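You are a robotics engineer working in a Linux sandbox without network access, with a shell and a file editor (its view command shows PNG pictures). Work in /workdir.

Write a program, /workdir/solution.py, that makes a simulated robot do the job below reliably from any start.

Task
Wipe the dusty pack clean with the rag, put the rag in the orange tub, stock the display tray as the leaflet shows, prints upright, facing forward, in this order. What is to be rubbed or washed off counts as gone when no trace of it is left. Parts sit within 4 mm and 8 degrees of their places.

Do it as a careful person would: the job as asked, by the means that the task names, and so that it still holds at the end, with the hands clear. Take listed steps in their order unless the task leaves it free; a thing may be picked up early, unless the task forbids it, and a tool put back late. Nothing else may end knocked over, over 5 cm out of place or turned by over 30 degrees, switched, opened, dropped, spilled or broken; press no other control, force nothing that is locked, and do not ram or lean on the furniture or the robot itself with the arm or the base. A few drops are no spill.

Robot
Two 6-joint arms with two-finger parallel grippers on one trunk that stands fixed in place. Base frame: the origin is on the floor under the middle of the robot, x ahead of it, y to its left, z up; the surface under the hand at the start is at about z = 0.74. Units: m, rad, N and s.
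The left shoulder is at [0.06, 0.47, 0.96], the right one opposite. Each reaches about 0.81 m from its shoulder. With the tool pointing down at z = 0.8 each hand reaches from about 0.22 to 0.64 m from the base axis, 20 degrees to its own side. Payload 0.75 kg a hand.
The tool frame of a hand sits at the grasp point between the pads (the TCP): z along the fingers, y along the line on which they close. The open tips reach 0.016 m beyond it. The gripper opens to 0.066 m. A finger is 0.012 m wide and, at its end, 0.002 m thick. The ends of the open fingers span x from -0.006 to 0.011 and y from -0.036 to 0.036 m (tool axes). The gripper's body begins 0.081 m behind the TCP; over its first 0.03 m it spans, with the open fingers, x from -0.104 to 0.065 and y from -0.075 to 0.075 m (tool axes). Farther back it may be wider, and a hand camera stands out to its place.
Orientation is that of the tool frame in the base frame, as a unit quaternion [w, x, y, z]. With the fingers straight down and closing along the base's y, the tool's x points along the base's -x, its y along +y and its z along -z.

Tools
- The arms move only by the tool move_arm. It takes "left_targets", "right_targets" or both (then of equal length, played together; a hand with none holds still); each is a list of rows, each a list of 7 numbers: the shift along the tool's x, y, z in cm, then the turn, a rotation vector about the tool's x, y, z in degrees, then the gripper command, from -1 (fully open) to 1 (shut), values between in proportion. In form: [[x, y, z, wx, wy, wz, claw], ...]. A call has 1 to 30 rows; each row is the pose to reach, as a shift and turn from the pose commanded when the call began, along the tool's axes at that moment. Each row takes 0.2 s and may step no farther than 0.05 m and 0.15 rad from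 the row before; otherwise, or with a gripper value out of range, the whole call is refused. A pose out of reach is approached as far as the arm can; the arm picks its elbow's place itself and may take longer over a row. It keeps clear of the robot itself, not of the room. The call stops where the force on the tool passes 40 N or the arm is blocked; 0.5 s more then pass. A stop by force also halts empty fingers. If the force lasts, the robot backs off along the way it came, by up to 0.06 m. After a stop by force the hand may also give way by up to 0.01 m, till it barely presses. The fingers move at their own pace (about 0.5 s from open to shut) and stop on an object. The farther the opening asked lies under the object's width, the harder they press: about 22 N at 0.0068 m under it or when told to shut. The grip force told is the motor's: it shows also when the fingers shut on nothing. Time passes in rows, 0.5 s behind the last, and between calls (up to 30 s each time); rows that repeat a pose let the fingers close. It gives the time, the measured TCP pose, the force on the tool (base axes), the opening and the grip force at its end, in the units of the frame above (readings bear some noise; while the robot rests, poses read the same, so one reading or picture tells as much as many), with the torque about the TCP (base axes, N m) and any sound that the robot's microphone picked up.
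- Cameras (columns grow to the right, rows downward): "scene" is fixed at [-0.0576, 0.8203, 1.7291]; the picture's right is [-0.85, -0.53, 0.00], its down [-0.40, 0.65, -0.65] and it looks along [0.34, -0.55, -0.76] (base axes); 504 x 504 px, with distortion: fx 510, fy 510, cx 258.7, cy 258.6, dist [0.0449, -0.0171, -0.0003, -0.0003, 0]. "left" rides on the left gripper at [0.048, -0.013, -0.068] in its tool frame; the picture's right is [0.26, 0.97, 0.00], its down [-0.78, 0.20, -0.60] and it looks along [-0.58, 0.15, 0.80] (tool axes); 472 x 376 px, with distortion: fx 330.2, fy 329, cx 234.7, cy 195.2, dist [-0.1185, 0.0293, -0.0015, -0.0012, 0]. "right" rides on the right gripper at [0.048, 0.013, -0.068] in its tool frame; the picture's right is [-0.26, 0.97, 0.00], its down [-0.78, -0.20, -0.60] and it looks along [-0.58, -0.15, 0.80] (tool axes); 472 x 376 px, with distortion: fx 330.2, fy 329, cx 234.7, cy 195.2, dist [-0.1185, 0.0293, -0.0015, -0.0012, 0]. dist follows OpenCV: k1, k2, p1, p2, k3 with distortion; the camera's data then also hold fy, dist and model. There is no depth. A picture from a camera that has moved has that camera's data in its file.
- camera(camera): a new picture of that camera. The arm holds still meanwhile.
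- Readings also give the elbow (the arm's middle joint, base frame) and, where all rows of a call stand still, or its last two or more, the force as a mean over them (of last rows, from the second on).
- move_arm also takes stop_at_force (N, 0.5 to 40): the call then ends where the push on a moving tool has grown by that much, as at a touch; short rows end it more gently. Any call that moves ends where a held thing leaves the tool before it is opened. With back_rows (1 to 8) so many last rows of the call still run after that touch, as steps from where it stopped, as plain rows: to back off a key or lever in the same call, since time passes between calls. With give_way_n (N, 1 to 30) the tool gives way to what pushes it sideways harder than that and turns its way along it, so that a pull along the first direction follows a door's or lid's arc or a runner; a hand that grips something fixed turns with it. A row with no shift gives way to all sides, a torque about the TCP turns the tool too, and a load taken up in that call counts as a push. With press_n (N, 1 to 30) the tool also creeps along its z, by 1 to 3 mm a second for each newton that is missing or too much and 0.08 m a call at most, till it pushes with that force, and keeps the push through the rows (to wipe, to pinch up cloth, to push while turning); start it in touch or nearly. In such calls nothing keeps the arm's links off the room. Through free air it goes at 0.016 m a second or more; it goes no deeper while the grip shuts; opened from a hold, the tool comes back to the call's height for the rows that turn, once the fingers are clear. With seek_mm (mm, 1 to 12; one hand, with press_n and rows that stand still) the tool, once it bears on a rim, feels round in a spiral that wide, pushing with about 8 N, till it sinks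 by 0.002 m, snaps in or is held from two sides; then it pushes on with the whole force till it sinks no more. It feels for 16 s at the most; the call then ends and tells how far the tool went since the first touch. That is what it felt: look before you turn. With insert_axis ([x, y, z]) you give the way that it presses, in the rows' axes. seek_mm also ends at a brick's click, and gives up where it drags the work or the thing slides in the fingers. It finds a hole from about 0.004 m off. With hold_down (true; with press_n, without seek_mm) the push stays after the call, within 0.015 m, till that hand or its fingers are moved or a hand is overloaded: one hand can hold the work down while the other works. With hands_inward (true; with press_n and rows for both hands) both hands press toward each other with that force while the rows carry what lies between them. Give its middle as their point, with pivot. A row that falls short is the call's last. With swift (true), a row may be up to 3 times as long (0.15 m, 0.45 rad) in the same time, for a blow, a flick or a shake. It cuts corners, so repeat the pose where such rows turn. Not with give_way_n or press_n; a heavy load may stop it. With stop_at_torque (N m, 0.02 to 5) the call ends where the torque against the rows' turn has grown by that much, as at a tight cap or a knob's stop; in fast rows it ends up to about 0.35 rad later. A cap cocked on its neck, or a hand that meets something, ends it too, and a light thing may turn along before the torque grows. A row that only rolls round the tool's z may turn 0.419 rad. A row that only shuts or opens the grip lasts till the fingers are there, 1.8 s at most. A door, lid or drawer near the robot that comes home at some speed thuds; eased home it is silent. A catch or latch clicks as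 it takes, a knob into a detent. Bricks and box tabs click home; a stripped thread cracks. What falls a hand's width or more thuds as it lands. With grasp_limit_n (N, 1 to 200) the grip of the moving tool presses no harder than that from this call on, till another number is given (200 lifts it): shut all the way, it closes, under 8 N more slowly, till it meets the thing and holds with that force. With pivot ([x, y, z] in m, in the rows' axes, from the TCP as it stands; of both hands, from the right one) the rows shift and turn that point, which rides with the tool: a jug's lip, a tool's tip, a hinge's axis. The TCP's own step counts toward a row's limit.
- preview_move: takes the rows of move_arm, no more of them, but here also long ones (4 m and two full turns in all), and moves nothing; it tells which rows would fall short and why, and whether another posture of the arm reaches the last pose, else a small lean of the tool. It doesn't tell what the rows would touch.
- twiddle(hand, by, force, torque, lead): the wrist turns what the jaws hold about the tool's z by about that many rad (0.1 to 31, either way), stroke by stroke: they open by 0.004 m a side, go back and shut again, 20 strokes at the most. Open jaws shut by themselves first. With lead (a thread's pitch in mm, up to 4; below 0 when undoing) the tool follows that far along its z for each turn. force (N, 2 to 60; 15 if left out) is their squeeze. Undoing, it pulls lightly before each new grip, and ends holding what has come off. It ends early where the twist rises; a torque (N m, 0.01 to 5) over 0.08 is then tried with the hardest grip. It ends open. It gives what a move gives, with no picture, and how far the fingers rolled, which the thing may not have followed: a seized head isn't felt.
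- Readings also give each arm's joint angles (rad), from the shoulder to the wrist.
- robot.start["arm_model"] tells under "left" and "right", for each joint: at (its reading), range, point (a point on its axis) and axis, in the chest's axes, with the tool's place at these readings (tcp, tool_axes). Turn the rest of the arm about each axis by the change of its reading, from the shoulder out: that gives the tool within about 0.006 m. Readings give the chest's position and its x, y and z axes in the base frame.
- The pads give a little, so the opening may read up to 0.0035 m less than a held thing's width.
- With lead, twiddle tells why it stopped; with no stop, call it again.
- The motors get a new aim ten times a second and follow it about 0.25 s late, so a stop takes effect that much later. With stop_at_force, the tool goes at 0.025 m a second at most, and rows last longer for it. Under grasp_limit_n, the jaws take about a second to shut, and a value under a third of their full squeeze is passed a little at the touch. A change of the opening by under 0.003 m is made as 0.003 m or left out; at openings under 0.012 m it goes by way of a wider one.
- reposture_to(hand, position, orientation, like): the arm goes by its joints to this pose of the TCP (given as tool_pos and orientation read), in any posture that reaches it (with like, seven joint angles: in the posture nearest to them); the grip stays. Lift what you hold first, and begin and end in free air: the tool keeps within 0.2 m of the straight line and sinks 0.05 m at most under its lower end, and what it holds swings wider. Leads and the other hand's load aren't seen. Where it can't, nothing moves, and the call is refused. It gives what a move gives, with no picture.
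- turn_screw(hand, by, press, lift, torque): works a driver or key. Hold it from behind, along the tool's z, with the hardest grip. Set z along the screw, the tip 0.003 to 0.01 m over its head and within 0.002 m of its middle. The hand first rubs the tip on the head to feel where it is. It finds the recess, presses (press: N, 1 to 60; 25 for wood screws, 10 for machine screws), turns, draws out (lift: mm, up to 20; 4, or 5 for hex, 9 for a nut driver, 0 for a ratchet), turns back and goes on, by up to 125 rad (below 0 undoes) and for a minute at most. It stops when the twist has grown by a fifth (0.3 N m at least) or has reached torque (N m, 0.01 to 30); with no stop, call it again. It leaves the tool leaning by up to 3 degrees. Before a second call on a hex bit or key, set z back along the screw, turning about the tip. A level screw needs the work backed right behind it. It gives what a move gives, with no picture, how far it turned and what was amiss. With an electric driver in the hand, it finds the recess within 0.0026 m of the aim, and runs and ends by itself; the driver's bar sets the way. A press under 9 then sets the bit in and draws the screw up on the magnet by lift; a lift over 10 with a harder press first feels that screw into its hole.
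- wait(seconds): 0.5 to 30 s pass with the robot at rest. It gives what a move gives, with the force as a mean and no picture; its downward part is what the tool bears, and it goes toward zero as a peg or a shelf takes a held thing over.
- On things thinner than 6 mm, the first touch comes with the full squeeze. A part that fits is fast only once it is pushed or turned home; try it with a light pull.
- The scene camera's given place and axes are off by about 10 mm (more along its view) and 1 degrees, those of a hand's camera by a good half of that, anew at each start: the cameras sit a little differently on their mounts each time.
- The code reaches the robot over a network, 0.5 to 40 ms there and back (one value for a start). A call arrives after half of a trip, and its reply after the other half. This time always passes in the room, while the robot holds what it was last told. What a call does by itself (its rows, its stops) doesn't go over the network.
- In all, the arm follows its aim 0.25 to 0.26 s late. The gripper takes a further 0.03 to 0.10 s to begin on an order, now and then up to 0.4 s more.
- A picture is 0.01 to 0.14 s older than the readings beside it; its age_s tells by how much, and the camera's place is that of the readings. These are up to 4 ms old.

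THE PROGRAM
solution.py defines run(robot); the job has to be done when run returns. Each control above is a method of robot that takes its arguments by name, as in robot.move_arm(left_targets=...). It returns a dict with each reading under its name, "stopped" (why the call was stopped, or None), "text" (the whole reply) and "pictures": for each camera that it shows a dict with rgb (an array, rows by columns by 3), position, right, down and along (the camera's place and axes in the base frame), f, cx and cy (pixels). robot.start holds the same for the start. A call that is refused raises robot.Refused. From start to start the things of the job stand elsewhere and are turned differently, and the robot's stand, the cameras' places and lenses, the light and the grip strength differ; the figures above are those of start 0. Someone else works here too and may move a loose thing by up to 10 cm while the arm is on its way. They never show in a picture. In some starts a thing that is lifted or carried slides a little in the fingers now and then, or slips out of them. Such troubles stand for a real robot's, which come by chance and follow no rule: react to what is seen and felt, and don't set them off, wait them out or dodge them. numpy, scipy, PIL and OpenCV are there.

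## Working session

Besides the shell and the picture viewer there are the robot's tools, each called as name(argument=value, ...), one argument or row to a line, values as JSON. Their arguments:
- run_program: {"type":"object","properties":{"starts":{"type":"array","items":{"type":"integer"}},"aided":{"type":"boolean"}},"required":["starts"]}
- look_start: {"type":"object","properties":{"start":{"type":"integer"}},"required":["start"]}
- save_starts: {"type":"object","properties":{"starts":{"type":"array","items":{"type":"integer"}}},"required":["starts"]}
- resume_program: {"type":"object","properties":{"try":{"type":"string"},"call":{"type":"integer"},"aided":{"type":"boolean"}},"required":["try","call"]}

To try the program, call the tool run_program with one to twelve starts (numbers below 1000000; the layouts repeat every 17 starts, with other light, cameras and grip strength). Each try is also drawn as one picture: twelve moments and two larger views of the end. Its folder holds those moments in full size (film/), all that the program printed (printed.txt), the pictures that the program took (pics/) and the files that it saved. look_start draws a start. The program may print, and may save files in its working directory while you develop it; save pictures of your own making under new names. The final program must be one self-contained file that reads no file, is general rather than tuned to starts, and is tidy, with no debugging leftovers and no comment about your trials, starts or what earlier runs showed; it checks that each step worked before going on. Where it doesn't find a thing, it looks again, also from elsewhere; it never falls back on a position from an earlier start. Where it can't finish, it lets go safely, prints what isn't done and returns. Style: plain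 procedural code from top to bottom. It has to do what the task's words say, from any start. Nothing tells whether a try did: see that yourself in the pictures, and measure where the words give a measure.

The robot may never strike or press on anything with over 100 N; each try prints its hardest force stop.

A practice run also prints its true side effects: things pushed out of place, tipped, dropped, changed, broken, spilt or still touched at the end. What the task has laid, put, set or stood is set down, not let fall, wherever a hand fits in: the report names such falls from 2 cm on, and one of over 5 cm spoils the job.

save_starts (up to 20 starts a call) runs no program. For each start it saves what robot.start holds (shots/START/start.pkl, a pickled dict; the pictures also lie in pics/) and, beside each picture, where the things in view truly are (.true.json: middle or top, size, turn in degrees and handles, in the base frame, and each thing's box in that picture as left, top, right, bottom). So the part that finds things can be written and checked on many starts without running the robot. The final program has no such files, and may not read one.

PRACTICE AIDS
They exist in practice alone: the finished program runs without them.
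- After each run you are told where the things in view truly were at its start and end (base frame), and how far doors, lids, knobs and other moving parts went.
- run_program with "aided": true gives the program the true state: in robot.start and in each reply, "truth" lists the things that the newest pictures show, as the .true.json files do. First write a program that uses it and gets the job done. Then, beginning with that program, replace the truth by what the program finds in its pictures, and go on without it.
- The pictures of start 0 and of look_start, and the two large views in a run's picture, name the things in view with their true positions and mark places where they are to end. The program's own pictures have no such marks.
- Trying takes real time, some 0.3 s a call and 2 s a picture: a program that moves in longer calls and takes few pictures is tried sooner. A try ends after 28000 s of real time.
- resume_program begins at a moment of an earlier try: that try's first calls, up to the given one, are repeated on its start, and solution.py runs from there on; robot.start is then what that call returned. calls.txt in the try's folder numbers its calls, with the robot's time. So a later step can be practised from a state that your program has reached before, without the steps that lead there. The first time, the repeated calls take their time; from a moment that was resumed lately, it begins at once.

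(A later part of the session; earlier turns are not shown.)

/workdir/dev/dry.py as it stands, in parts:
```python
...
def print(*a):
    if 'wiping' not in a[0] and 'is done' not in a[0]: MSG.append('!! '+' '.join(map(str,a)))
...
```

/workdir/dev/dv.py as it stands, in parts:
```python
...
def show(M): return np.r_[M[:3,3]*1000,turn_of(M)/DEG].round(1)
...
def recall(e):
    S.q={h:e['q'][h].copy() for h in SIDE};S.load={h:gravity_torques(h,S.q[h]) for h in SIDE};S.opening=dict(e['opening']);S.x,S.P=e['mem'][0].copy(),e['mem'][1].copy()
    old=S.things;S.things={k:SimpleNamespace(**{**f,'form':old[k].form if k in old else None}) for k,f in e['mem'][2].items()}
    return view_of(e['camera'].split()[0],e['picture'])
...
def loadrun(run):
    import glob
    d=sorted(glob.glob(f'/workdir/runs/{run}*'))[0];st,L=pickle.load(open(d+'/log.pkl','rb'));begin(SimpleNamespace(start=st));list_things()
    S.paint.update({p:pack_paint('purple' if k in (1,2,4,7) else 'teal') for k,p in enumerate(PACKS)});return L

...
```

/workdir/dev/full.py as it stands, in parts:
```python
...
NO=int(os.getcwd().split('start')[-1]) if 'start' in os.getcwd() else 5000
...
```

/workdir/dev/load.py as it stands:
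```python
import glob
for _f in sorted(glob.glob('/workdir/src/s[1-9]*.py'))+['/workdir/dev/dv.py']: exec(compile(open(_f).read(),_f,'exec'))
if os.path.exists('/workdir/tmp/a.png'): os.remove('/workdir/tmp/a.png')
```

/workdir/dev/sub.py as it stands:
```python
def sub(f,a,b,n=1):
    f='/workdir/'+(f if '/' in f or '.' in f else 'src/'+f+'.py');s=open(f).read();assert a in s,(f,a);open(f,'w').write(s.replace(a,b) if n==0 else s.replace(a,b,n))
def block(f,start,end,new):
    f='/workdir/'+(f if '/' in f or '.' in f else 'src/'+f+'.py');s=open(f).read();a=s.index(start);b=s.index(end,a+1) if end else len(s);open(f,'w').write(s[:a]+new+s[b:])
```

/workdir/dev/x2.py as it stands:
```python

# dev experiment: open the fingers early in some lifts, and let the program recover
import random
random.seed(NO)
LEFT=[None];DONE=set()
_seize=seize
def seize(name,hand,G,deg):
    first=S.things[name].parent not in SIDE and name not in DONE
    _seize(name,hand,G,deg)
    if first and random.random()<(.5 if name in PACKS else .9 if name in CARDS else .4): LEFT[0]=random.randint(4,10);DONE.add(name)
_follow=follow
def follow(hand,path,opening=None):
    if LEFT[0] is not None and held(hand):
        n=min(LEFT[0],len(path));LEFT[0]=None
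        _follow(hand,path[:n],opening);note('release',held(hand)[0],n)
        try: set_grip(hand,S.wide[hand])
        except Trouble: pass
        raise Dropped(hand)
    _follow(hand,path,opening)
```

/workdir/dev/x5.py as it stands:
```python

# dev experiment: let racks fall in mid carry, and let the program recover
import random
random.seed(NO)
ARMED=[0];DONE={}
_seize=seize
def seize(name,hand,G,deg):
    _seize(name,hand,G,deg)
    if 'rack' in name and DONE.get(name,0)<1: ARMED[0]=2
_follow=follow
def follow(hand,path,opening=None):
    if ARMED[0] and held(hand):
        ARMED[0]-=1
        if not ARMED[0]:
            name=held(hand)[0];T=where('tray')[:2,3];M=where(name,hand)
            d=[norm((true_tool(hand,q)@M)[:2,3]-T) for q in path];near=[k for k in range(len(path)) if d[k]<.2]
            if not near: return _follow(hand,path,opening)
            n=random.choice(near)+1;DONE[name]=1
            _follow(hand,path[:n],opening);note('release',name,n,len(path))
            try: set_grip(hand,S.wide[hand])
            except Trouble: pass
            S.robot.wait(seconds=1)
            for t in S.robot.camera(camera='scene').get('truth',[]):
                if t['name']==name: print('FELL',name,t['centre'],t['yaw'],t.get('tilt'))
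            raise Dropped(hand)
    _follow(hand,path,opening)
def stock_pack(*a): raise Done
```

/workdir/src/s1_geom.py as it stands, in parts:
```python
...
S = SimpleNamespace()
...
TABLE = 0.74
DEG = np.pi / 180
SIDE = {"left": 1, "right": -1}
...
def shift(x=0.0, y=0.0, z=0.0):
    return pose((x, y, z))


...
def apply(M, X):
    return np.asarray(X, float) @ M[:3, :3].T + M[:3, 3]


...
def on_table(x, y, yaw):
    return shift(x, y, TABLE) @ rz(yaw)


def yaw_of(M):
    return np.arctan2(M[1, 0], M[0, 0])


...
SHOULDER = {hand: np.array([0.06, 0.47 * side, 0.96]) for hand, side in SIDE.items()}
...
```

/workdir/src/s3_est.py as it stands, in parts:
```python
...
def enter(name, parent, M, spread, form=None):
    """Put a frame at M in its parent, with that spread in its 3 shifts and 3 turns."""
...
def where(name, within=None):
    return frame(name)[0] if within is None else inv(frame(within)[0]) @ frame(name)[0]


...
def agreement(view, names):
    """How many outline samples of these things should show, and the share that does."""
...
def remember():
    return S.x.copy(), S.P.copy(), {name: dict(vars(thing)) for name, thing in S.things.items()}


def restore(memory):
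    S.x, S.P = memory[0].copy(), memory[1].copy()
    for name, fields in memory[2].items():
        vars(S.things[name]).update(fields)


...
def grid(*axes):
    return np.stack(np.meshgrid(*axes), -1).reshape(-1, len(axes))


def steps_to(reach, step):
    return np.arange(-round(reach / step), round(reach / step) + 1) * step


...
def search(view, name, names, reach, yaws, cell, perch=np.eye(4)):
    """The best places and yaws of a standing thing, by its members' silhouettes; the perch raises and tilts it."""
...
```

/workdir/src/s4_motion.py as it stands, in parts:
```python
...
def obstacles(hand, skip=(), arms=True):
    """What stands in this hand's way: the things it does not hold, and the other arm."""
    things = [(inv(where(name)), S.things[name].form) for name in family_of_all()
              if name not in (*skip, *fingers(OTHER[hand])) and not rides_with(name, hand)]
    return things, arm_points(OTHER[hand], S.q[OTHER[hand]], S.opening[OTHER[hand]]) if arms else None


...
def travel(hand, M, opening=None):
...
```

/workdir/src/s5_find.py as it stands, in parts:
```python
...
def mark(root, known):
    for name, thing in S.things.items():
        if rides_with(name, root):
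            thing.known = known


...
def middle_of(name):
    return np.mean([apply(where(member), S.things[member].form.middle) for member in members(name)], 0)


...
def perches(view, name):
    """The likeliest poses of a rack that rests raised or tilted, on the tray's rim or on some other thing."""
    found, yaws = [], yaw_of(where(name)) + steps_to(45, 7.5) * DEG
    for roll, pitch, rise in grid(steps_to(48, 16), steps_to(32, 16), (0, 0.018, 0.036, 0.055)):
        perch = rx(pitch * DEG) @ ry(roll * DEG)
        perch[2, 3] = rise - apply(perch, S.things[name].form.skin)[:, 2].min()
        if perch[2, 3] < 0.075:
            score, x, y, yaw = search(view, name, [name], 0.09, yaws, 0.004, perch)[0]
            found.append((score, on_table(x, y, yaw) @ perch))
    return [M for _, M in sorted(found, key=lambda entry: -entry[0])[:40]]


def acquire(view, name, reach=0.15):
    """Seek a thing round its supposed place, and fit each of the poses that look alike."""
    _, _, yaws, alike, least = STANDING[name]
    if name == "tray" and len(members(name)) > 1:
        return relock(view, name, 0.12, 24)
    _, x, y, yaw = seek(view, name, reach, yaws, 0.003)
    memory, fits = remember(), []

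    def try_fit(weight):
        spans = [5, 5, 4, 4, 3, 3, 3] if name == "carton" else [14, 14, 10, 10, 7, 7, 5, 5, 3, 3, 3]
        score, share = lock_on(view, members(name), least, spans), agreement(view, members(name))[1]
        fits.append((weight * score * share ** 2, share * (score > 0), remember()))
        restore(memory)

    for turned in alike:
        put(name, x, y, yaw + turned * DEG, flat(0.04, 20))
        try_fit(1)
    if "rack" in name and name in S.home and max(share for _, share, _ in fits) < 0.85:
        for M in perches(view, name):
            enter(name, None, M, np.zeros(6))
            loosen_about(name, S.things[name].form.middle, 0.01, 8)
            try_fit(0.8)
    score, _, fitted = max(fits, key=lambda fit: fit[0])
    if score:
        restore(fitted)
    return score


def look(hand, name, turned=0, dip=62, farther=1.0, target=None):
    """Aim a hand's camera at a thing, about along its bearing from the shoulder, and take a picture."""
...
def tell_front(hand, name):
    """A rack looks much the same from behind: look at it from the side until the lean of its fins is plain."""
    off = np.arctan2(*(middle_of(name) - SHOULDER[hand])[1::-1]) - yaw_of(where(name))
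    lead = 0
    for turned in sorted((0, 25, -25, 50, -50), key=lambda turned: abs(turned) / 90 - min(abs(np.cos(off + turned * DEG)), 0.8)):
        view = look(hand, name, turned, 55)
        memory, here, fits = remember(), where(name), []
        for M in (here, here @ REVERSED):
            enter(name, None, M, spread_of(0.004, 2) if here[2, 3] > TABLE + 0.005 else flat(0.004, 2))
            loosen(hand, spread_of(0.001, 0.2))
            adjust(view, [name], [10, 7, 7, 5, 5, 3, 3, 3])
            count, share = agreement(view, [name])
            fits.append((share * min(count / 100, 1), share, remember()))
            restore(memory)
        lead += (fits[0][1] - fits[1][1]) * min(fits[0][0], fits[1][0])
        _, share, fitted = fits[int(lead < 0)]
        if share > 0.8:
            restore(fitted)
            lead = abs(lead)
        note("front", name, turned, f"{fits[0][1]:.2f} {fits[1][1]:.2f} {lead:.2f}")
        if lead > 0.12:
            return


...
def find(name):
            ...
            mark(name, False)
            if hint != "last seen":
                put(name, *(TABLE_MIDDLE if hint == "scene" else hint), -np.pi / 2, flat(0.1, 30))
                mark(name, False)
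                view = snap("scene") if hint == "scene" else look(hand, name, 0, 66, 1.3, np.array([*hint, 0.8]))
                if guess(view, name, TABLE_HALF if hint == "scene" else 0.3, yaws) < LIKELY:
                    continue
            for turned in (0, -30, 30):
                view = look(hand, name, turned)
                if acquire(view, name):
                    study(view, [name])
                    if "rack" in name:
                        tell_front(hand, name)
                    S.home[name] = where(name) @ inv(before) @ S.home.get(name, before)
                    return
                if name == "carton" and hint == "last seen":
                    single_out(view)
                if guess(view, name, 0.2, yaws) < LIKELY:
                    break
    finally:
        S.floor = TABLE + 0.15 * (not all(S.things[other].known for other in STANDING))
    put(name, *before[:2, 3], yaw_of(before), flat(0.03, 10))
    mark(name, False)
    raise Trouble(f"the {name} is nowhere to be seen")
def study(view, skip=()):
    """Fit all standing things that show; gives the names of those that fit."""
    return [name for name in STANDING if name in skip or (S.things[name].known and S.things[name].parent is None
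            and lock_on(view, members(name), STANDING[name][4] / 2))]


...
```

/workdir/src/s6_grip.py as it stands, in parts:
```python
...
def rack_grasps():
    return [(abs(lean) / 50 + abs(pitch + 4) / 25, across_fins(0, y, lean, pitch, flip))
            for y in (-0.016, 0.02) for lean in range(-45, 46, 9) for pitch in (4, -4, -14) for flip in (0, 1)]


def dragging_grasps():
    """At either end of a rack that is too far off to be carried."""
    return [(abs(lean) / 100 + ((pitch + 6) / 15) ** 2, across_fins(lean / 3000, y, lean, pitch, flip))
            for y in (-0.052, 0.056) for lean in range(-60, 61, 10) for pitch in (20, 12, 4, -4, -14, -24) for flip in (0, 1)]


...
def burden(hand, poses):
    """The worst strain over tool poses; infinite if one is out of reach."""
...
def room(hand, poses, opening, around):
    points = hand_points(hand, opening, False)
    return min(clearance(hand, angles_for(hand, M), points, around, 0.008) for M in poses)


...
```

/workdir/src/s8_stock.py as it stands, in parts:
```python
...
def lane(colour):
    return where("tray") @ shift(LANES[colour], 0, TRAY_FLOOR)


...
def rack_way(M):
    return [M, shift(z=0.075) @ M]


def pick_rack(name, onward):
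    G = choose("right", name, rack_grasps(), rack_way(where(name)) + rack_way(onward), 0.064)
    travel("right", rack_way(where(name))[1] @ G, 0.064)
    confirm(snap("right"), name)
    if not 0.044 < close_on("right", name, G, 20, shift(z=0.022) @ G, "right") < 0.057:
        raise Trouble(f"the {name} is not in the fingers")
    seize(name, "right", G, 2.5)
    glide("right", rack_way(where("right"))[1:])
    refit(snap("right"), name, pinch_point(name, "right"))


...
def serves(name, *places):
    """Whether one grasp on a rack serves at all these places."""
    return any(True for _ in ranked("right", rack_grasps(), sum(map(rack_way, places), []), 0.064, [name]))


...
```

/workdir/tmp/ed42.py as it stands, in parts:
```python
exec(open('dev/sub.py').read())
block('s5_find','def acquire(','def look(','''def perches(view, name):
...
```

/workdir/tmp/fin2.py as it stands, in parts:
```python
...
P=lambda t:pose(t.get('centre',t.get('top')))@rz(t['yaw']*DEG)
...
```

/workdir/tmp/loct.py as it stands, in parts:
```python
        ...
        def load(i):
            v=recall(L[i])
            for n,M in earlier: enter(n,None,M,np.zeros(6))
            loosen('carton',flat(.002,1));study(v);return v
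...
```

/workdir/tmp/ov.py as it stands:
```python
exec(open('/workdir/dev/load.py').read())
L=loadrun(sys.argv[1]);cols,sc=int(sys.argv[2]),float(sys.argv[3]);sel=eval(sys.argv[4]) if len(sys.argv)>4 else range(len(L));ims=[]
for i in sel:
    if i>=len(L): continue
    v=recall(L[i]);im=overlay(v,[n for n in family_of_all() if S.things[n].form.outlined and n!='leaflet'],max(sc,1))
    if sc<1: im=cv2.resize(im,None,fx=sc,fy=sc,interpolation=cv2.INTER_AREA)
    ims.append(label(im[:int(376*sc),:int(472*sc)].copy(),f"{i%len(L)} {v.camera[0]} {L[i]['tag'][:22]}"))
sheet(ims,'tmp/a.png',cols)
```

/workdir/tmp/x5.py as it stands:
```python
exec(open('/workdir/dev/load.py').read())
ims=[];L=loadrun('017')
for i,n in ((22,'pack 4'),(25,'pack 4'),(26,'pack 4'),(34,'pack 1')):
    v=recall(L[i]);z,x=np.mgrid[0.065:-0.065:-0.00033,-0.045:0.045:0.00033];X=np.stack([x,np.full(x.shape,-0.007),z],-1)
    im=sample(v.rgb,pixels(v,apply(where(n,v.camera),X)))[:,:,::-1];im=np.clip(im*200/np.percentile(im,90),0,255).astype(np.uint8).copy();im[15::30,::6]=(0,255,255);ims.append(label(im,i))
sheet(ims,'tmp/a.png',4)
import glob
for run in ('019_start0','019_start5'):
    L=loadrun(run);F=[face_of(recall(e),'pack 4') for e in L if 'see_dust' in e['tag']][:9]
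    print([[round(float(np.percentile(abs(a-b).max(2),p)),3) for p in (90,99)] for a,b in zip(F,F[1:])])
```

```bash
cd /workdir; grep -n -A3 "def yaw_of" src/s1_geom.py; grep -v "front" runs/043_start121/notes.txt | cut -c1-140 | sed -n 5,16p; grep "front" runs/043_start121/notes.txt | tail -4 | cut -c1-100; python3 tmp/ov.py 043_start115 3 0.9 "[50,51,52]"
```

```text
115:def yaw_of(M):
116-    return np.arctan2(M[1, 0], M[0, 0])
117-
118-
[116s r108 n32 c72] forget purple rack [ 551.3 -149.3  821.1    0.2    0.7 -117. ] | op 65.9 64.5
[171s r161 n43 c111] rack down [-0.9 -1.4 -0.2 -0.1  0.4  0.2] | op 65.9 50.4
[175s r165 n45 c116] rests purple rack [(75, np.float64(0.96)), (48, np.float64(1.0))] [-0.1 -0.7  0.   0.   0.  -0.3] | op 65.9 64.5
[196s r181 n49 c128] release blue rack 4 8 | op 65.9 50.4
[197s r183 n49 c131] !! FELL blue rack [0.458, -0.255, 0.788] 79.0 90 | op 65.9 64.5
[197s r183 n49 c131] !! set_rack: Dropped: right | op 65.9 64.5
[197s r183 n49 c131] forget blue rack [ 468.5 -168.   816.4    0.5    0.6  -93.6] | op 65.9 64.5
[286s r273 n66 c182] rack down [ 0.4  1.1  1.4  0.2  0.5 -0.4] | op 65.9 51.0
[290s r277 n68 c187] rests blue rack [(103, np.float64(0.7572815533980582)), (109, np.float64(0.8073394495412844))] [ 0.7  0.5  0.   0.  -0.
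[298s r283 n68 c190] final pa? ra2.7(-1-2+0/-0/0) pa? pa? ti? ra0.7 pa? pa? pa? pa? ti? si? | op 65.9 64.0
[298s r283 n68 c190] end cpu 37 | op 65.9 64.0
[218s r203 n53 c140] front blue rack 50 0.11 0.08 0.01 | op 65.9 64.5
[222s r207 n54 c142] front blue rack -25 0.26 0.28 0.00 | op 65.9 64.5
[224s r209 n55 c144] front blue rack -50 0.31 0.22 0.02 | op 65.9 64.5
[240s r231 n58 c151] front blue rack 0 1.00 0.75 0.18 | op 65.9 64.5
```

View /workdir/tmp/a.png

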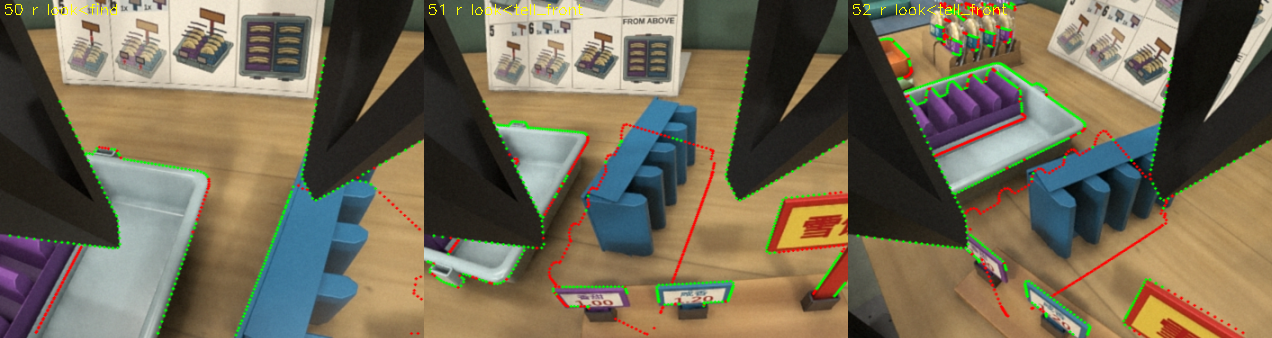

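```bash
cd /workdir && grep -n "yaw_of(" src/*.py | sed 's/ \+/ /g' | grep -o "^src/[a-z0-9_]*.py:[0-9]*\|yaw_of([^)]*)*" | tr '\n' ' ' | sed 's/src\//\n/g'; cat > tmp/ed43.py <<'E'
exec(open('dev/sub.py').read())
sub('s1_geom','return np.arctan2(M[1, 0], M[0, 0])','return np.arctan2(M[1, 0] - M[0, 1], M[0, 0] + M[1, 1])')
sub('s5_find','''"""The likeliest poses of a rack that rests raised or tilted, on the tray's rim or on some other thing."""
    found, yaws = [], yaw_of(where(name)) + steps_to(45, 7.5) * DEG
    for roll, pitch, rise in grid(steps_to(48, 16), steps_to(32, 16), (0, 0.018, 0.036, 0.055)):
''','''"""The likeliest poses of a rack that lies on its side, or rests raised and tilted on some other thing."""
    found, yaws = [], yaw_of(where(name)) + steps_to(45, 7.5) * DEG
    for roll, pitch, rise in grid(steps_to(90, 18), steps_to(32, 16), (0, 0.018, 0.036, 0.055)):
''')
sub('s5_find','''        if perch[2, 3] < 0.075:
            score, x, y, yaw = search(view, name, [name], 0.09, yaws, 0.004, perch)[0]''','''        if perch[2, 3] < (0.075 if abs(roll) < 45 else 0.057):
            score, x, y, yaw = search(view, name, [name], 0.12, yaws, 0.004, perch)[0]''')
sub('s5_find','''    """A rack looks much the same from behind: look at it from the side until the lean of its fins is plain."""
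    off = np.arctan2(*(middle_of(name) - SHOULDER[hand])[1::-1]) - yaw_of(where(name))
    lead = 0
''','''    """A rack looks much the same from behind: look at it from the side until the lean of its fins is plain.

    Gives whether any of these views bears its pose out."""
    off = np.arctan2(*(middle_of(name) - SHOULDER[hand])[1::-1]) - yaw_of(where(name))
    lead, best = 0, 0
''')
sub('s5_find','''        if share > 0.8:
            restore(fitted)
''','''        best = max(best, share)
        if share > 0.8:
            restore(fitted)
''')
sub('s5_find','''        if lead > 0.12:
            return
''','''        if lead > 0.12 and best > 0.76:
            break
    return best > 0.76
''')
sub('s5_find','''                view = look(hand, name, turned)
                if acquire(view, name):
                    study(view, [name])
                    if "rack" in name:
                        tell_front(hand, name)
                    S.home[name] = where(name) @ inv(before) @ S.home.get(name, before)
                    return
''','''                view, memory = look(hand, name, turned), remember()
                if acquire(view, name):
                    study(view, [name])
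                    if "rack" not in name or tell_front(hand, name):
                        S.home[name] = where(name) @ inv(before) @ S.home.get(name, before)
                        return
                    restore(memory)
''')
sub('s8_stock','''    travel("right", rack_way(where(name))[1] @ G, 0.064)
''','''    travel("right", shift(z=0.04) @ where(name) @ shift(z=0.035) @ G, 0.064)
''')
E
python3 tmp/ed43.py; cat > tmp/perch.py <<'E'
exec(open('dev/load.py').read())
import sys
for run,name,last,sel in (('043_start115','blue rack',on_table(.49,-.25,-93*DEG),(50,51,52,53,54)),('043_start119','blue rack',on_table(.47,-.2,-85*DEG),(51,52,53,54,55)),('042_start92','blue rack',on_table(.4666,-.1853,-90.8*DEG),(47,48,49)),('043_start111','purple rack',on_table(.42,-.29,175*DEG),(32,33)),('043_start121','purple rack',on_table(.55,-.15,-117*DEG),(32,33))):
    L=loadrun(run);S.home={name:1}
    for i in sel:
        v=recall(L[i]);enter(name,None,last,np.zeros(6));mark(name,False);t=time.time()
        print(run,i,round(acquire(v,name)),np.round(agreement(v,[name]),2),show(where(name)),apply(where(name),(0,0,.027)).round(3)*1000,round(yaw_of(where(name))/DEG),round(time.time()-t,1))
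E
python3 tmp/perch.py
```

```text
s1_geom.py:115 yaw_of(M) 
s5_find.py:112 yaw_of(M) 
s5_find.py:125 yaw_of(where(name)) 
s5_find.py:168 yaw_of(where(name)) 
s5_find.py:178 yaw_of(where(name)) 
s5_find.py:244 yaw_of(before) 
s6_grip.py:187 yaw_of(M) 
s6_grip.py:271 yaw_of(M) 
s7_wipe.py:65 yaw_of(M) 
s8_stock.py:83 yaw_of(here) 
s8_stock.py:92 yaw_of(M) 
s9_run.py:16 yaw_of(where(name))) 043_start115 50 107 [134.   1.] [ 458.6 -279.4  787.4   76.9   63.9  -77.2] [ 454. -306.  787.] -101 4.6
043_start115 51 181 [229.   1.] [ 494.1 -285.   786.8   76.7   64.   -77.4] [ 489. -312.  787.] -101 5.2
043_start115 52 146 [191.     0.98] [ 494.5 -284.5  785.3   75.8   63.3  -78. ] [ 489. -311.  786.] -101 5.3
043_start115 53 148 [203.     0.97] [ 493.9 -285.6  788.2   76.5   63.9  -77.4] [ 489. -312.  788.] -101 5.4
043_start115 54 179 [227.   1.] [ 493.8 -285.6  786.5   76.8   63.8  -77.5] [ 489. -312.  787.] -101 5.7
043_start119 51 171 [217.   1.] [ 471.4 -254.   786.5   55.8   76.5  -55.8] [ 480. -280.  787.] -72 5.7
043_start119 52 188 [244.     0.99] [ 470.5 -253.3  787.4   55.8   77.1  -55.7] [ 479. -279.  787.] -72 5.8
043_start119 53 157 [236.     0.94] [ 471.  -252.4  786.5   55.9   76.8  -55.7] [ 479. -278.  786.] -72 5.6
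043_start119 54 136 [173.     0.99] [ 466.4 -246.4  796.7   56.6   77.3  -56.9] [ 474. -272.  796.] -74 5.1
043_start119 55 166 [207.   1.] [ 470.4 -253.7  786.1   55.5   76.9  -56.1] [ 479. -279.  786.] -72 5.8
042_start92 47 106 [184.    0.9] [ 480.1 -221.8  790.8    3.     3.6 -105.3] [ 480. -224.  818.] -105 5.8
042_start92 48 106 [133.   1.] [ 478.2 -226.2  794.6   -0.2   -0.1 -105.3] [ 478. -226.  822.] -105 5.5
042_start92 49 122 [161.     0.98] [ 479.1 -226.   794.9   -0.4   -0.1 -105.2] [ 479. -226.  822.] -105 5.6
043_start111 32 135 [169.   1.] [ 425.6 -296.6  778.     3.1  -37.4  169.1] [ 426. -308.  802.] 173 5.3
043_start111 33 158 [200.   1.] [ 424.9 -297.   778.8    3.1  -37.2  169. ] [ 425. -308.  803.] 173 5.4
043_start121 32 146 [197.     0.97] [ 562.4 -151.4  781.5  -22.8   21.3 -110.1] [ 574. -153.  806.] -112 5.4
043_start121 33 163 [218.     0.98] [ 562.4 -151.   781.7  -23.    21.1 -110. ] [ 574. -153.  806.] -112 5.8
```

```bash
cd /workdir && sed -n 63,66p src/s7_wipe.py && cat > tmp/ed43.py <<'E'
exec(open('dev/sub.py').read())
sub('s5_find','''    def try_fit(weight):
''','''    def try_fit(weight, least):
''')
sub('s5_find','try_fit(1)','try_fit(1, least)')
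sub('s5_find','try_fit(0.8)','try_fit(0.8, 2 * least)')
E
python3 tmp/ed43.py; cat > tmp/perch2.py <<'E'
exec(open('dev/load.py').read())
for run,name,last,i in (('043_start115','blue rack',on_table(.49,-.25,-93*DEG),51),('043_start119','blue rack',on_table(.47,-.2,-85*DEG),52),('043_start113','purple rack',on_table(.645,-.11,-49*DEG),43)):
    L=loadrun(run);S.home={name:1};S.floor=TABLE
    v=recall(L[i]);enter(name,None,last,np.zeros(6));mark(name,False);acquire(v,name)
    S.goal={h:S.q[h].copy() for h in SIDE}
    M=where(name);print(run,show(M),serves(name,M),serves(name,M,lane(name.split()[0])))
    around=obstacles('right',[name],False)
    for tag,gs in (('carry',rack_grasps()),('drag',dragging_grasps())):
        r=[(round(burden('right',[P@G for P in rack_way(M)]),2),G) for c,G in gs];r=[(b,round(1000*room('right',[P@G for P in rack_way(M)],.064,around),1),show(G).tolist()) for b,G in r if b<np.inf]
        print(' ',tag,len(r),sorted(r,key=lambda e:-e[1])[:4])
E
python3 tmp/perch2.py
```

```text
    M = where(DUSTY)
    for aside, dip, distance in ((60, 26, 0.32), (65, 20, 0.34), (70, 25, 0.36)):
        if aim_camera("right", apply(M, (0, 0, 0.02)), distance, slant(yaw_of(M) + (90 + aside) * DEG, dip)):
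            return
043_start115 [ 494.1 -285.   786.8   76.7   64.   -77.4] True False
  carry 83 [(0, np.float64(41.9), [-13.8, 22.1, 51.2, 154.2, 7.8, 63.9]), (0, np.float64(37.3), [-8.8, 23.3, 56.0, -6.8, 134.2, -16.5]), (np.float64(0.01), np.float64(31.8), [-12.2, 22.6, 51.9, 158.4, 6.3, 51.5]), (np.float64(0.0), np.float64(31.6), [-6.6, 23.6, 55.9, -5.7, 143.1, -17.6])]
  drag 174 [(0, np.float64(72.1), [-35.6, 54.3, 50.1, -140.4, 14.3, -81.0]), (0, np.float64(72.1), [-35.6, 55.0, 50.3, -146.7, 8.9, -84.7]), (0, np.float64(72.1), [-35.6, 55.7, 50.4, -152.9, 3.1, -88.3]), (0, np.float64(72.1), [-32.1, 56.8, 56.5, -2.4, 119.9, -4.2])]
043_start119 [ 470.5 -253.3  787.4   55.8   77.1  -55.7] True True
  carry 63 [(0, np.float64(51.7), [-8.8, -17.0, 56.4, 2.0, 134.9, 4.7]), (0, np.float64(51.7), [-8.8, -15.0, 56.4, -2.0, 134.9, -4.7]), (0, np.float64(51.7), [-8.8, -12.7, 56.0, -6.8, 134.2, -16.5]), (0, np.float64(51.7), [-8.8, 21.0, 56.4, -2.0, 134.9, -4.7])]
  drag 150 [(0, np.float64(72.7), [-32.1, 56.8, 56.5, -2.4, 119.9, -4.2]), (0, np.float64(72.6), [-32.1, 52.2, 55.8, 12.1, 118.6, 20.9]), (0, np.float64(72.6), [-35.6, 54.3, 50.1, -140.4, 14.3, -81.0]), (0, np.float64(72.6), [-32.1, 53.7, 56.3, 7.3, 119.5, 12.6])]
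043_start113 [ 642.4 -116.9  767.1  -18.8    9.   -48.5] False False
  carry 0 []
  drag 0 []
```

```bash
cd /workdir && python3 - <<'E'
a=open('dev/x5.py').read();b=open('dev/x2.py').read()
open('dev/x25.py','w').write(f"\nexec({a!r} if NO>=110 else {b!r})\n")
E
./mk.sh dev/dv.py dev/hook.py dev/full.py dev/x25.py; python3 -m py_compile solution.py
```

```text
(no output)
```

run_program(
  starts=[94,99,115,119,121,127],
  aided=true,
)

```text
start 94: the program ran to its end; ended at 2627 s after 1053 calls; force stops 4, the hardest at 51 N; side effects: none; picture: runs/044_start94/film.png
truly, at the start (base frame, m): rag middle [0.282, 0.062, 0.752], its own corners [[0.368, 0.116, 0.747], [0.309, 0.059, 0.743], [0.225, -0.028, 0.743], [0.238, 0.119, 0.743]], 50% lying open; dusty pack middle [0.469, 0.073, 0.804], turned -90.0 degrees; display tray middle [0.359, -0.154, 0.767], turned -179.0 degrees; purple rack middle [0.476, -0.597, 0.767], turned 52.0 degrees; new sweet cracker pack middle [0.505, 0.173, 0.804], turned -90.0 degrees; new sweet cracker pack middle [0.541, 0.173, 0.804], turned -90.0 degrees; new sweet cracker pack middle [0.577, 0.072, 0.804], turned -90.0 degrees; purple price ticket middle [0.25, -0.342, 0.785], turned -84.0 degrees; blue rack middle [0.467, -0.422, 0.767], turned 84.0 degrees; new salted cracker pack middle [0.469, 0.173, 0.804], turned -90.0 degrees; new salted cracker pack middle [0.505, 0.073, 0.804], turned -90.0 degrees; new salted cracker pack middle [0.541, 0.073, 0.804], turned -90.0 degrees; new salted cracker pack middle [0.577, 0.172, 0.804], turned -90.0 degrees; blue price ticket middle [0.259, -0.421, 0.785], turned -84.0 degrees; red sign middle [0.272, -0.531, 0.83], turned -84.0 degrees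; orange tub middle [0.295, 0.272, 0.76], turned -95.0 degrees
truly, at the end (base frame, m): rag middle [0.282, 0.062, 0.752], its own corners [[0.368, 0.116, 0.747], [0.309, 0.059, 0.743], [0.225, -0.028, 0.743], [0.238, 0.119, 0.743]], 50% lying open; dusty pack middle [0.413, -0.218, 0.807], turned -178.0 degrees; tub top [0.295, 0.272, 0.744], turned -95.0 degrees; display tray middle [0.359, -0.155, 0.767], turned -179.0 degrees; purple rack middle [0.412, -0.155, 0.77], turned -178.0 degrees; new sweet cracker pack middle [0.412, -0.182, 0.807], turned -178.0 degrees; new sweet cracker pack middle [0.413, -0.146, 0.807], turned -178.0 degrees; new sweet cracker pack middle [0.41, -0.11, 0.807], turned -178.0 degrees; purple price ticket middle [0.273, -0.294, 0.741], turned 1.0 degrees; blue rack middle [0.307, -0.156, 0.77], turned -178.0 degrees; new salted cracker pack middle [0.305, -0.111, 0.807], turned -178.0 degrees; new salted cracker pack middle [0.309, -0.218, 0.807], turned -178.0 degrees; new salted cracker pack middle [0.307, -0.183, 0.807], turned -178.0 degrees; new salted cracker pack middle [0.306, -0.147, 0.807], turned -178.0 degrees; blue price ticket middle [0.259, -0.435, 0.785], turned -85.0 degrees; red sign middle [0.362, -0.269, 0.85], turned -179.0 degrees
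n43 set_rack: Dropped: right
n56 set_rack: Lost: blue rack
n62 stock_pack: Dropped: left
n69 stock_pack: Dropped: left
n84 stock_pack: Dropped: left
n99 stock_pack: Dropped: left
n114 stock_pack: Dropped: left
n156 stock_pack: Moved: carton
n159 stock_pack: Dropped: left
n169 stock_pack: Trouble: the right arm cannot reach that far
n180 stock_pack: Dropped: left
n195 stock_pack: Dropped: left
n202 stock_pack: Dropped: left
n218 stock_pack: Dropped: left
n232 plug_card: Dropped: right
n246 plug_card: Dropped: right
n253 plug_card: Lost: purple ticket
n260 plug_card: Trouble: the right arm has met something
n262 plug_card: Trouble: the right arm has met something
n264 plug_card: Trouble: the right arm has met something
n266 plug_card: Trouble: the right arm has met something
n266 Not done: plug in the purple ticket, plug in the blue ticket
pa2.2 ra1.4 pa2.1 pa3.0(-2+0+2/1/73) pa2.0 ti? ra0.1 pa2.4 pa2.6(-1-1+2/1/73) pa2.1 pa2.2 ti? si2.1

start 99: the program ran to its end; ended at 1431 s after 700 calls; force stops 0; side effects: none; picture: runs/044_start99/film.png
truly, at the start (base frame, m): rag middle [0.282, 0.162, 0.752], its own corners [[0.368, 0.216, 0.747], [0.309, 0.159, 0.743], [0.225, 0.072, 0.743], [0.238, 0.219, 0.743]], 50% lying open; dusty pack middle [0.471, 0.153, 0.804], turned -86.0 degrees; tub top [0.308, 0.328, 0.744], turned -94.0 degrees; display tray middle [0.439, -0.058, 0.767], turned -93.0 degrees; purple rack middle [0.467, -0.484, 0.767], turned -179.0 degrees; new sweet cracker pack middle [0.5, 0.255, 0.804], turned -86.0 degrees; new sweet cracker pack middle [0.536, 0.258, 0.804], turned -86.0 degrees; new sweet cracker pack middle [0.579, 0.161, 0.804], turned -86.0 degrees; purple price ticket middle [0.311, -0.278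, 0.785], turned -99.0 degrees; blue rack middle [0.484, -0.273, 0.767], turned -77.0 degrees; new salted cracker pack middle [0.464, 0.253, 0.804], turned -86.0 degrees; new salted cracker pack middle [0.507, 0.156, 0.804], turned -86.0 degrees; new salted cracker pack middle [0.543, 0.158, 0.804], turned -86.0 degrees; new salted cracker pack middle [0.572, 0.26, 0.804], turned -86.0 degrees; blue price ticket middle [0.298, -0.357, 0.785], turned -99.0 degrees; red sign middle [0.283, -0.465, 0.83], turned -99.0 degrees
truly, at the end (base frame, m): rag middle [0.282, 0.162, 0.752], its own corners [[0.368, 0.216, 0.747], [0.309, 0.159, 0.743], [0.225, 0.072, 0.743], [0.238, 0.219, 0.743]], 50% lying open; dusty pack middle [0.509, -0.014, 0.807], turned -96.0 degrees; display tray middle [0.439, -0.06, 0.767], turned -96.0 degrees; purple rack middle [0.447, -0.007, 0.77], turned -96.0 degrees; new sweet cracker pack middle [0.473, -0.009, 0.807], turned -96.0 degrees; new sweet cracker pack middle [0.438, -0.005, 0.807], turned -96.0 degrees; new sweet cracker pack middle [0.402, -0.001, 0.807], turned -96.0 degrees; purple price ticket middle [0.333, 0.003, 0.805], turned -96.0 degrees; blue rack middle [0.435, -0.112, 0.77], turned -97.0 degrees; new salted cracker pack middle [0.39, -0.105, 0.807], turned -97.0 degrees; new salted cracker pack middle [0.498, -0.119, 0.807], turned -97.0 degrees; new salted cracker pack middle [0.462, -0.113, 0.807], turned -97.0 degrees; new salted cracker pack middle [0.426, -0.109, 0.807], turned -97.0 degrees; blue price ticket middle [0.322, -0.099, 0.805], turned -96.0 degrees; red sign middle [0.551, -0.071, 0.85], turned -96.0 degrees; ticket block middle [0.295, -0.38, 0.757], turned -97.0 degrees
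n43 set_rack: Dropped: right
n48 set_rack: Dropped: right
n63 stock_pack: Dropped: left
n86 stock_pack: Dropped: left
n118 stock_pack: Dropped: left
n133 stock_pack: Dropped: left
n156 plug_card: Dropped: right
n176 plug_card: Dropped: right
n186 The job is done.
pa2.6(-1+1+2/-0/73) ra2.9(-2+2+0/-0/0) pa3.2(-2+1+2/-0/73) pa3.7(-3+2+2/-0/73) pa3.7(-3+1+2/-0/73) ti0.9 ra1.5 pa2.9(-2+0+2/-1/73) pa2.4 pa2.7(-2+1+2/-1/73) pa2.8(-2+1+2/-1/73) ti1.2 si1.1

start 115: the program ran to its end; ended at 265 s after 176 calls; force stops 0; side effects: none; picture: runs/044_start115/film.png
truly, at the start (base frame, m): rag middle [0.332, 0.112, 0.752], its own corners [[0.418, 0.166, 0.747], [0.359, 0.109, 0.743], [0.275, 0.022, 0.743], [0.288, 0.169, 0.743]], 50% lying open; dusty pack middle [0.513, 0.148, 0.804], turned -93.0 degrees; tub top [0.35, 0.269, 0.744], turned -89.0 degrees; display tray middle [0.439, -0.092, 0.767], turned -90.0 degrees; purple rack middle [0.606, -0.473, 0.767], turned 118.0 degrees; new sweet cracker pack middle [0.555, 0.246, 0.804], turned -93.0 degrees; new sweet cracker pack middle [0.591, 0.244, 0.804], turned -93.0 degrees; new sweet cracker pack middle [0.621, 0.142, 0.804], turned -93.0 degrees; purple price ticket middle [0.337, -0.298, 0.785], turned -76.0 degrees; blue rack middle [0.55, -0.295, 0.767], turned -95.0 degrees; new salted cracker pack middle [0.519, 0.248, 0.804], turned -93.0 degrees; new salted cracker pack middle [0.549, 0.146, 0.804], turned -93.0 degrees; new salted cracker pack middle [0.585, 0.144, 0.804], turned -93.0 degrees; new salted cracker pack middle [0.627, 0.242, 0.804], turned -93.0 degrees; blue price ticket middle [0.357, -0.376, 0.785], turned -76.0 degrees; red sign middle [0.387, -0.482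, 0.83], turned -76.0 degrees
truly, at the end (base frame, m): rag middle [0.332, 0.112, 0.752], its own corners [[0.418, 0.166, 0.747], [0.359, 0.109, 0.743], [0.275, 0.022, 0.743], [0.288, 0.169, 0.743]], 50% lying open; dusty pack middle [0.513, 0.148, 0.804], turned -93.0 degrees; display tray middle [0.437, -0.093, 0.767], turned -91.0 degrees; purple rack middle [0.437, -0.04, 0.77], turned -91.0 degrees; new sweet cracker pack middle [0.555, 0.246, 0.804], turned -93.0 degrees; new sweet cracker pack middle [0.591, 0.244, 0.804], turned -93.0 degrees; new sweet cracker pack middle [0.621, 0.142, 0.804], turned -93.0 degrees; purple price ticket middle [0.337, -0.298, 0.785], turned -76.0 degrees; blue rack middle [0.436, -0.146, 0.77], turned -90.0 degrees; new salted cracker pack middle [0.519, 0.248, 0.804], turned -93.0 degrees; new salted cracker pack middle [0.549, 0.146, 0.804], turned -93.0 degrees; new salted cracker pack middle [0.585, 0.144, 0.804], turned -93.0 degrees; new salted cracker pack middle [0.627, 0.242, 0.804], turned -93.0 degrees; blue price ticket middle [0.357, -0.376, 0.785], turned -76.0 degrees; red sign middle [0.387, -0.482, 0.83], turned -76.0 degrees; ticket block middle [0.362, -0.395, 0.757], turned -76.0 degrees
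n33 FELL purple rack [0.532, -0.119, 0.822] -5.0 0
n33 set_rack: Dropped: right
n50 FELL blue rack [0.453, -0.187, 0.822] -93.0 0
n50 set_rack: Dropped: right
pa? ra1.4 pa? pa? pa? ti? ra1.0 pa? pa? pa? pa? ti? si?

start 119: the program ran to its end; ended at 282 s after 177 calls; force stops 0; side effects: none; picture: runs/044_start119/film.png
truly, at the start (base frame, m): rag middle [0.282, 0.112, 0.752], its own corners [[0.368, 0.166, 0.747], [0.309, 0.109, 0.743], [0.225, 0.022, 0.743], [0.238, 0.169, 0.743]], 50% lying open; dusty pack middle [0.465, 0.125, 0.804], turned -88.0 degrees; tub top [0.311, 0.27, 0.744], turned -92.0 degrees; display tray middle [0.436, -0.084, 0.767], turned -83.0 degrees; purple rack middle [0.474, -0.574, 0.767], turned -155.0 degrees; new sweet cracker pack middle [0.497, 0.227, 0.804], turned -88.0 degrees; new sweet cracker pack middle [0.533, 0.228, 0.804], turned -88.0 degrees; new sweet cracker pack middle [0.573, 0.13, 0.804], turned -88.0 degrees; purple price ticket middle [0.318, -0.274, 0.785], turned -104.0 degrees; blue rack middle [0.49, -0.313, 0.767], turned -105.0 degrees; new salted cracker pack middle [0.461, 0.225, 0.804], turned -88.0 degrees; new salted cracker pack middle [0.501, 0.127, 0.804], turned -88.0 degrees; new salted cracker pack middle [0.537, 0.128, 0.804], turned -88.0 degrees; new salted cracker pack middle [0.569, 0.23, 0.804], turned -88.0 degrees; blue price ticket middle [0.299, -0.352, 0.785], turned -104.0 degrees; red sign middle [0.274, -0.459, 0.83], turned -104.0 degrees
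truly, at the end (base frame, m): rag middle [0.282, 0.112, 0.752], its own corners [[0.368, 0.166, 0.747], [0.309, 0.109, 0.743], [0.225, 0.022, 0.743], [0.238, 0.169, 0.743]], 50% lying open; dusty pack middle [0.465, 0.125, 0.804], turned -88.0 degrees; tub top [0.311, 0.27, 0.744], turned -92.0 degrees; display tray middle [0.436, -0.084, 0.767], turned -83.0 degrees; purple rack middle [0.427, -0.032, 0.77], turned -83.0 degrees; new sweet cracker pack middle [0.497, 0.227, 0.804], turned -88.0 degrees; new sweet cracker pack middle [0.533, 0.228, 0.804], turned -88.0 degrees; new sweet cracker pack middle [0.573, 0.13, 0.804], turned -88.0 degrees; purple price ticket middle [0.318, -0.274, 0.785], turned -104.0 degrees; blue rack middle [0.441, -0.136, 0.77], turned -83.0 degrees; new salted cracker pack middle [0.461, 0.225, 0.804], turned -88.0 degrees; new salted cracker pack middle [0.501, 0.127, 0.804], turned -88.0 degrees; new salted cracker pack middle [0.537, 0.128, 0.804], turned -88.0 degrees; new salted cracker pack middle [0.569, 0.23, 0.804], turned -88.0 degrees; blue price ticket middle [0.299, -0.352, 0.785], turned -104.0 degrees; red sign middle [0.274, -0.459, 0.83], turned -104.0 degrees
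n33 FELL purple rack [0.478, -0.129, 0.806] -87.0 16
n33 set_rack: Dropped: right
n51 FELL blue rack [0.479, -0.3, 0.788] 105.0 90
n51 set_rack: Dropped: right
pa? ra2.7(-1-3+0/0/0) pa? pa? pa? ti? ra1.4 pa? pa? pa? pa? ti? si?

start 121: the program ran to its end; ended at 296 s after 188 calls; force stops 0; side effects: none; picture: runs/044_start121/film.png
truly, at the start (base frame, m): rag middle [0.282, 0.162, 0.752], its own corners [[0.368, 0.216, 0.747], [0.309, 0.159, 0.743], [0.225, 0.072, 0.743], [0.238, 0.219, 0.743]], 50% lying open; dusty pack middle [0.456, 0.17, 0.804], turned -91.0 degrees; tub top [0.306, 0.318, 0.744], turned -86.0 degrees; display tray middle [0.444, -0.036, 0.767], turned -98.0 degrees; purple rack middle [0.551, -0.495, 0.767], turned -155.0 degrees; new sweet cracker pack middle [0.494, 0.27, 0.804], turned -91.0 degrees; new sweet cracker pack middle [0.53, 0.27, 0.804], turned -91.0 degrees; new sweet cracker pack middle [0.564, 0.169, 0.804], turned -91.0 degrees; purple price ticket middle [0.259, -0.274, 0.785], turned -86.0 degrees; blue rack middle [0.485, -0.248, 0.767], turned -87.0 degrees; new salted cracker pack middle [0.458, 0.27, 0.804], turned -91.0 degrees; new salted cracker pack middle [0.492, 0.17, 0.804], turned -91.0 degrees; new salted cracker pack middle [0.528, 0.17, 0.804], turned -91.0 degrees; new salted cracker pack middle [0.566, 0.269, 0.804], turned -91.0 degrees; blue price ticket middle [0.265, -0.353, 0.785], turned -86.0 degrees; red sign middle [0.275, -0.463, 0.83], turned -86.0 degrees
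truly, at the end (base frame, m): rag middle [0.282, 0.162, 0.752], its own corners [[0.368, 0.216, 0.747], [0.309, 0.159, 0.743], [0.225, 0.072, 0.743], [0.238, 0.219, 0.743]], 50% lying open; dusty pack middle [0.456, 0.17, 0.804], turned -91.0 degrees; display tray middle [0.445, -0.036, 0.767], turned -99.0 degrees; purple rack middle [0.453, 0.016, 0.77], turned -99.0 degrees; new sweet cracker pack middle [0.53, 0.27, 0.804], turned -91.0 degrees; new sweet cracker pack middle [0.564, 0.169, 0.804], turned -91.0 degrees; purple price ticket middle [0.259, -0.274, 0.785], turned -86.0 degrees; blue rack middle [0.437, -0.089, 0.77], turned -98.0 degrees; new salted cracker pack middle [0.458, 0.27, 0.804], turned -91.0 degrees; new salted cracker pack middle [0.492, 0.17, 0.804], turned -91.0 degrees; new salted cracker pack middle [0.528, 0.17, 0.804], turned -91.0 degrees; new salted cracker pack middle [0.566, 0.269, 0.804], turned -91.0 degrees; blue price ticket middle [0.265, -0.353, 0.785], turned -86.0 degrees; red sign middle [0.275, -0.463, 0.83], turned -86.0 degrees; leaflet middle [0.729, 0.042, 0.873], turned -85.0 degrees; delivery insert middle [0.502, 0.22, 0.767], turned -91.0 degrees
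n32 FELL purple rack [0.549, -0.155, 0.822] -116.0 0
n32 set_rack: Dropped: right
n49 FELL blue rack [0.411, -0.261, 0.788] 79.0 90
n49 set_rack: Dropped: right
pa? ra0.7 pa? pa? ti? ra1.6 pa? pa? pa? pa? ti? si?

start 127: the program ran to its end; ended at 297 s after 193 calls; force stops 0; side effects: none; picture: runs/044_start127/film.png
truly, at the start (base frame, m): rag middle [0.332, 0.112, 0.752], its own corners [[0.418, 0.166, 0.747], [0.359, 0.109, 0.743], [0.275, 0.022, 0.743], [0.288, 0.169, 0.743]], 50% lying open; dusty pack middle [0.52, 0.105, 0.804], turned -86.0 degrees; tub top [0.354, 0.311, 0.744], turned -100.0 degrees; display tray middle [0.503, -0.098, 0.767], turned -98.0 degrees; purple rack middle [0.566, -0.537, 0.767], turned -49.0 degrees; new sweet cracker pack middle [0.549, 0.208, 0.804], turned -86.0 degrees; new sweet cracker pack middle [0.585, 0.21, 0.804], turned -86.0 degrees; new sweet cracker pack middle [0.628, 0.113, 0.804], turned -86.0 degrees; purple price ticket middle [0.347, -0.325, 0.785], turned -103.0 degrees; blue rack middle [0.555, -0.351, 0.767], turned -87.0 degrees; new salted cracker pack middle [0.513, 0.205, 0.804], turned -86.0 degrees; new salted cracker pack middle [0.556, 0.108, 0.804], turned -86.0 degrees; new salted cracker pack middle [0.592, 0.11, 0.804], turned -86.0 degrees; new salted cracker pack middle [0.621, 0.213, 0.804], turned -86.0 degrees; blue price ticket middle [0.329, -0.403, 0.785], turned -103.0 degrees; red sign middle [0.306, -0.511, 0.83], turned -103.0 degrees
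truly, at the end (base frame, m): rag middle [0.332, 0.112, 0.752], its own corners [[0.418, 0.166, 0.747], [0.359, 0.109, 0.743], [0.275, 0.022, 0.743], [0.288, 0.169, 0.743]], 50% lying open; dusty pack middle [0.52, 0.105, 0.804], turned -86.0 degrees; display tray middle [0.501, -0.097, 0.767], turned -97.0 degrees; purple rack middle [0.508, -0.046, 0.77], turned -97.0 degrees; new sweet cracker pack middle [0.549, 0.208, 0.804], turned -86.0 degrees; new sweet cracker pack middle [0.585, 0.21, 0.804], turned -86.0 degrees; new sweet cracker pack middle [0.628, 0.113, 0.804], turned -86.0 degrees; purple price ticket middle [0.347, -0.325, 0.785], turned -103.0 degrees; blue rack middle [0.494, -0.148, 0.77], turned -97.0 degrees; new salted cracker pack middle [0.513, 0.205, 0.804], turned -86.0 degrees; new salted cracker pack middle [0.556, 0.108, 0.804], turned -86.0 degrees; new salted cracker pack middle [0.592, 0.11, 0.804], turned -86.0 degrees; new salted cracker pack middle [0.621, 0.213, 0.804], turned -86.0 degrees; blue price ticket middle [0.329, -0.403, 0.785], turned -103.0 degrees; red sign middle [0.306, -0.511, 0.83], turned -103.0 degrees; leaflet middle [0.795, -0.097, 0.873], turned -93.0 degrees
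n33 FELL purple rack [0.608, -0.269, 0.804] -57.0 30
n33 set_rack: Dropped: right
n54 FELL blue rack [0.514, -0.34, 0.788] 78.0 90
n54 set_rack: Dropped: right
pa? ra0.9 pa? pa? pa? ti? ra0.9 pa? pa? pa? pa? ti? si?
```

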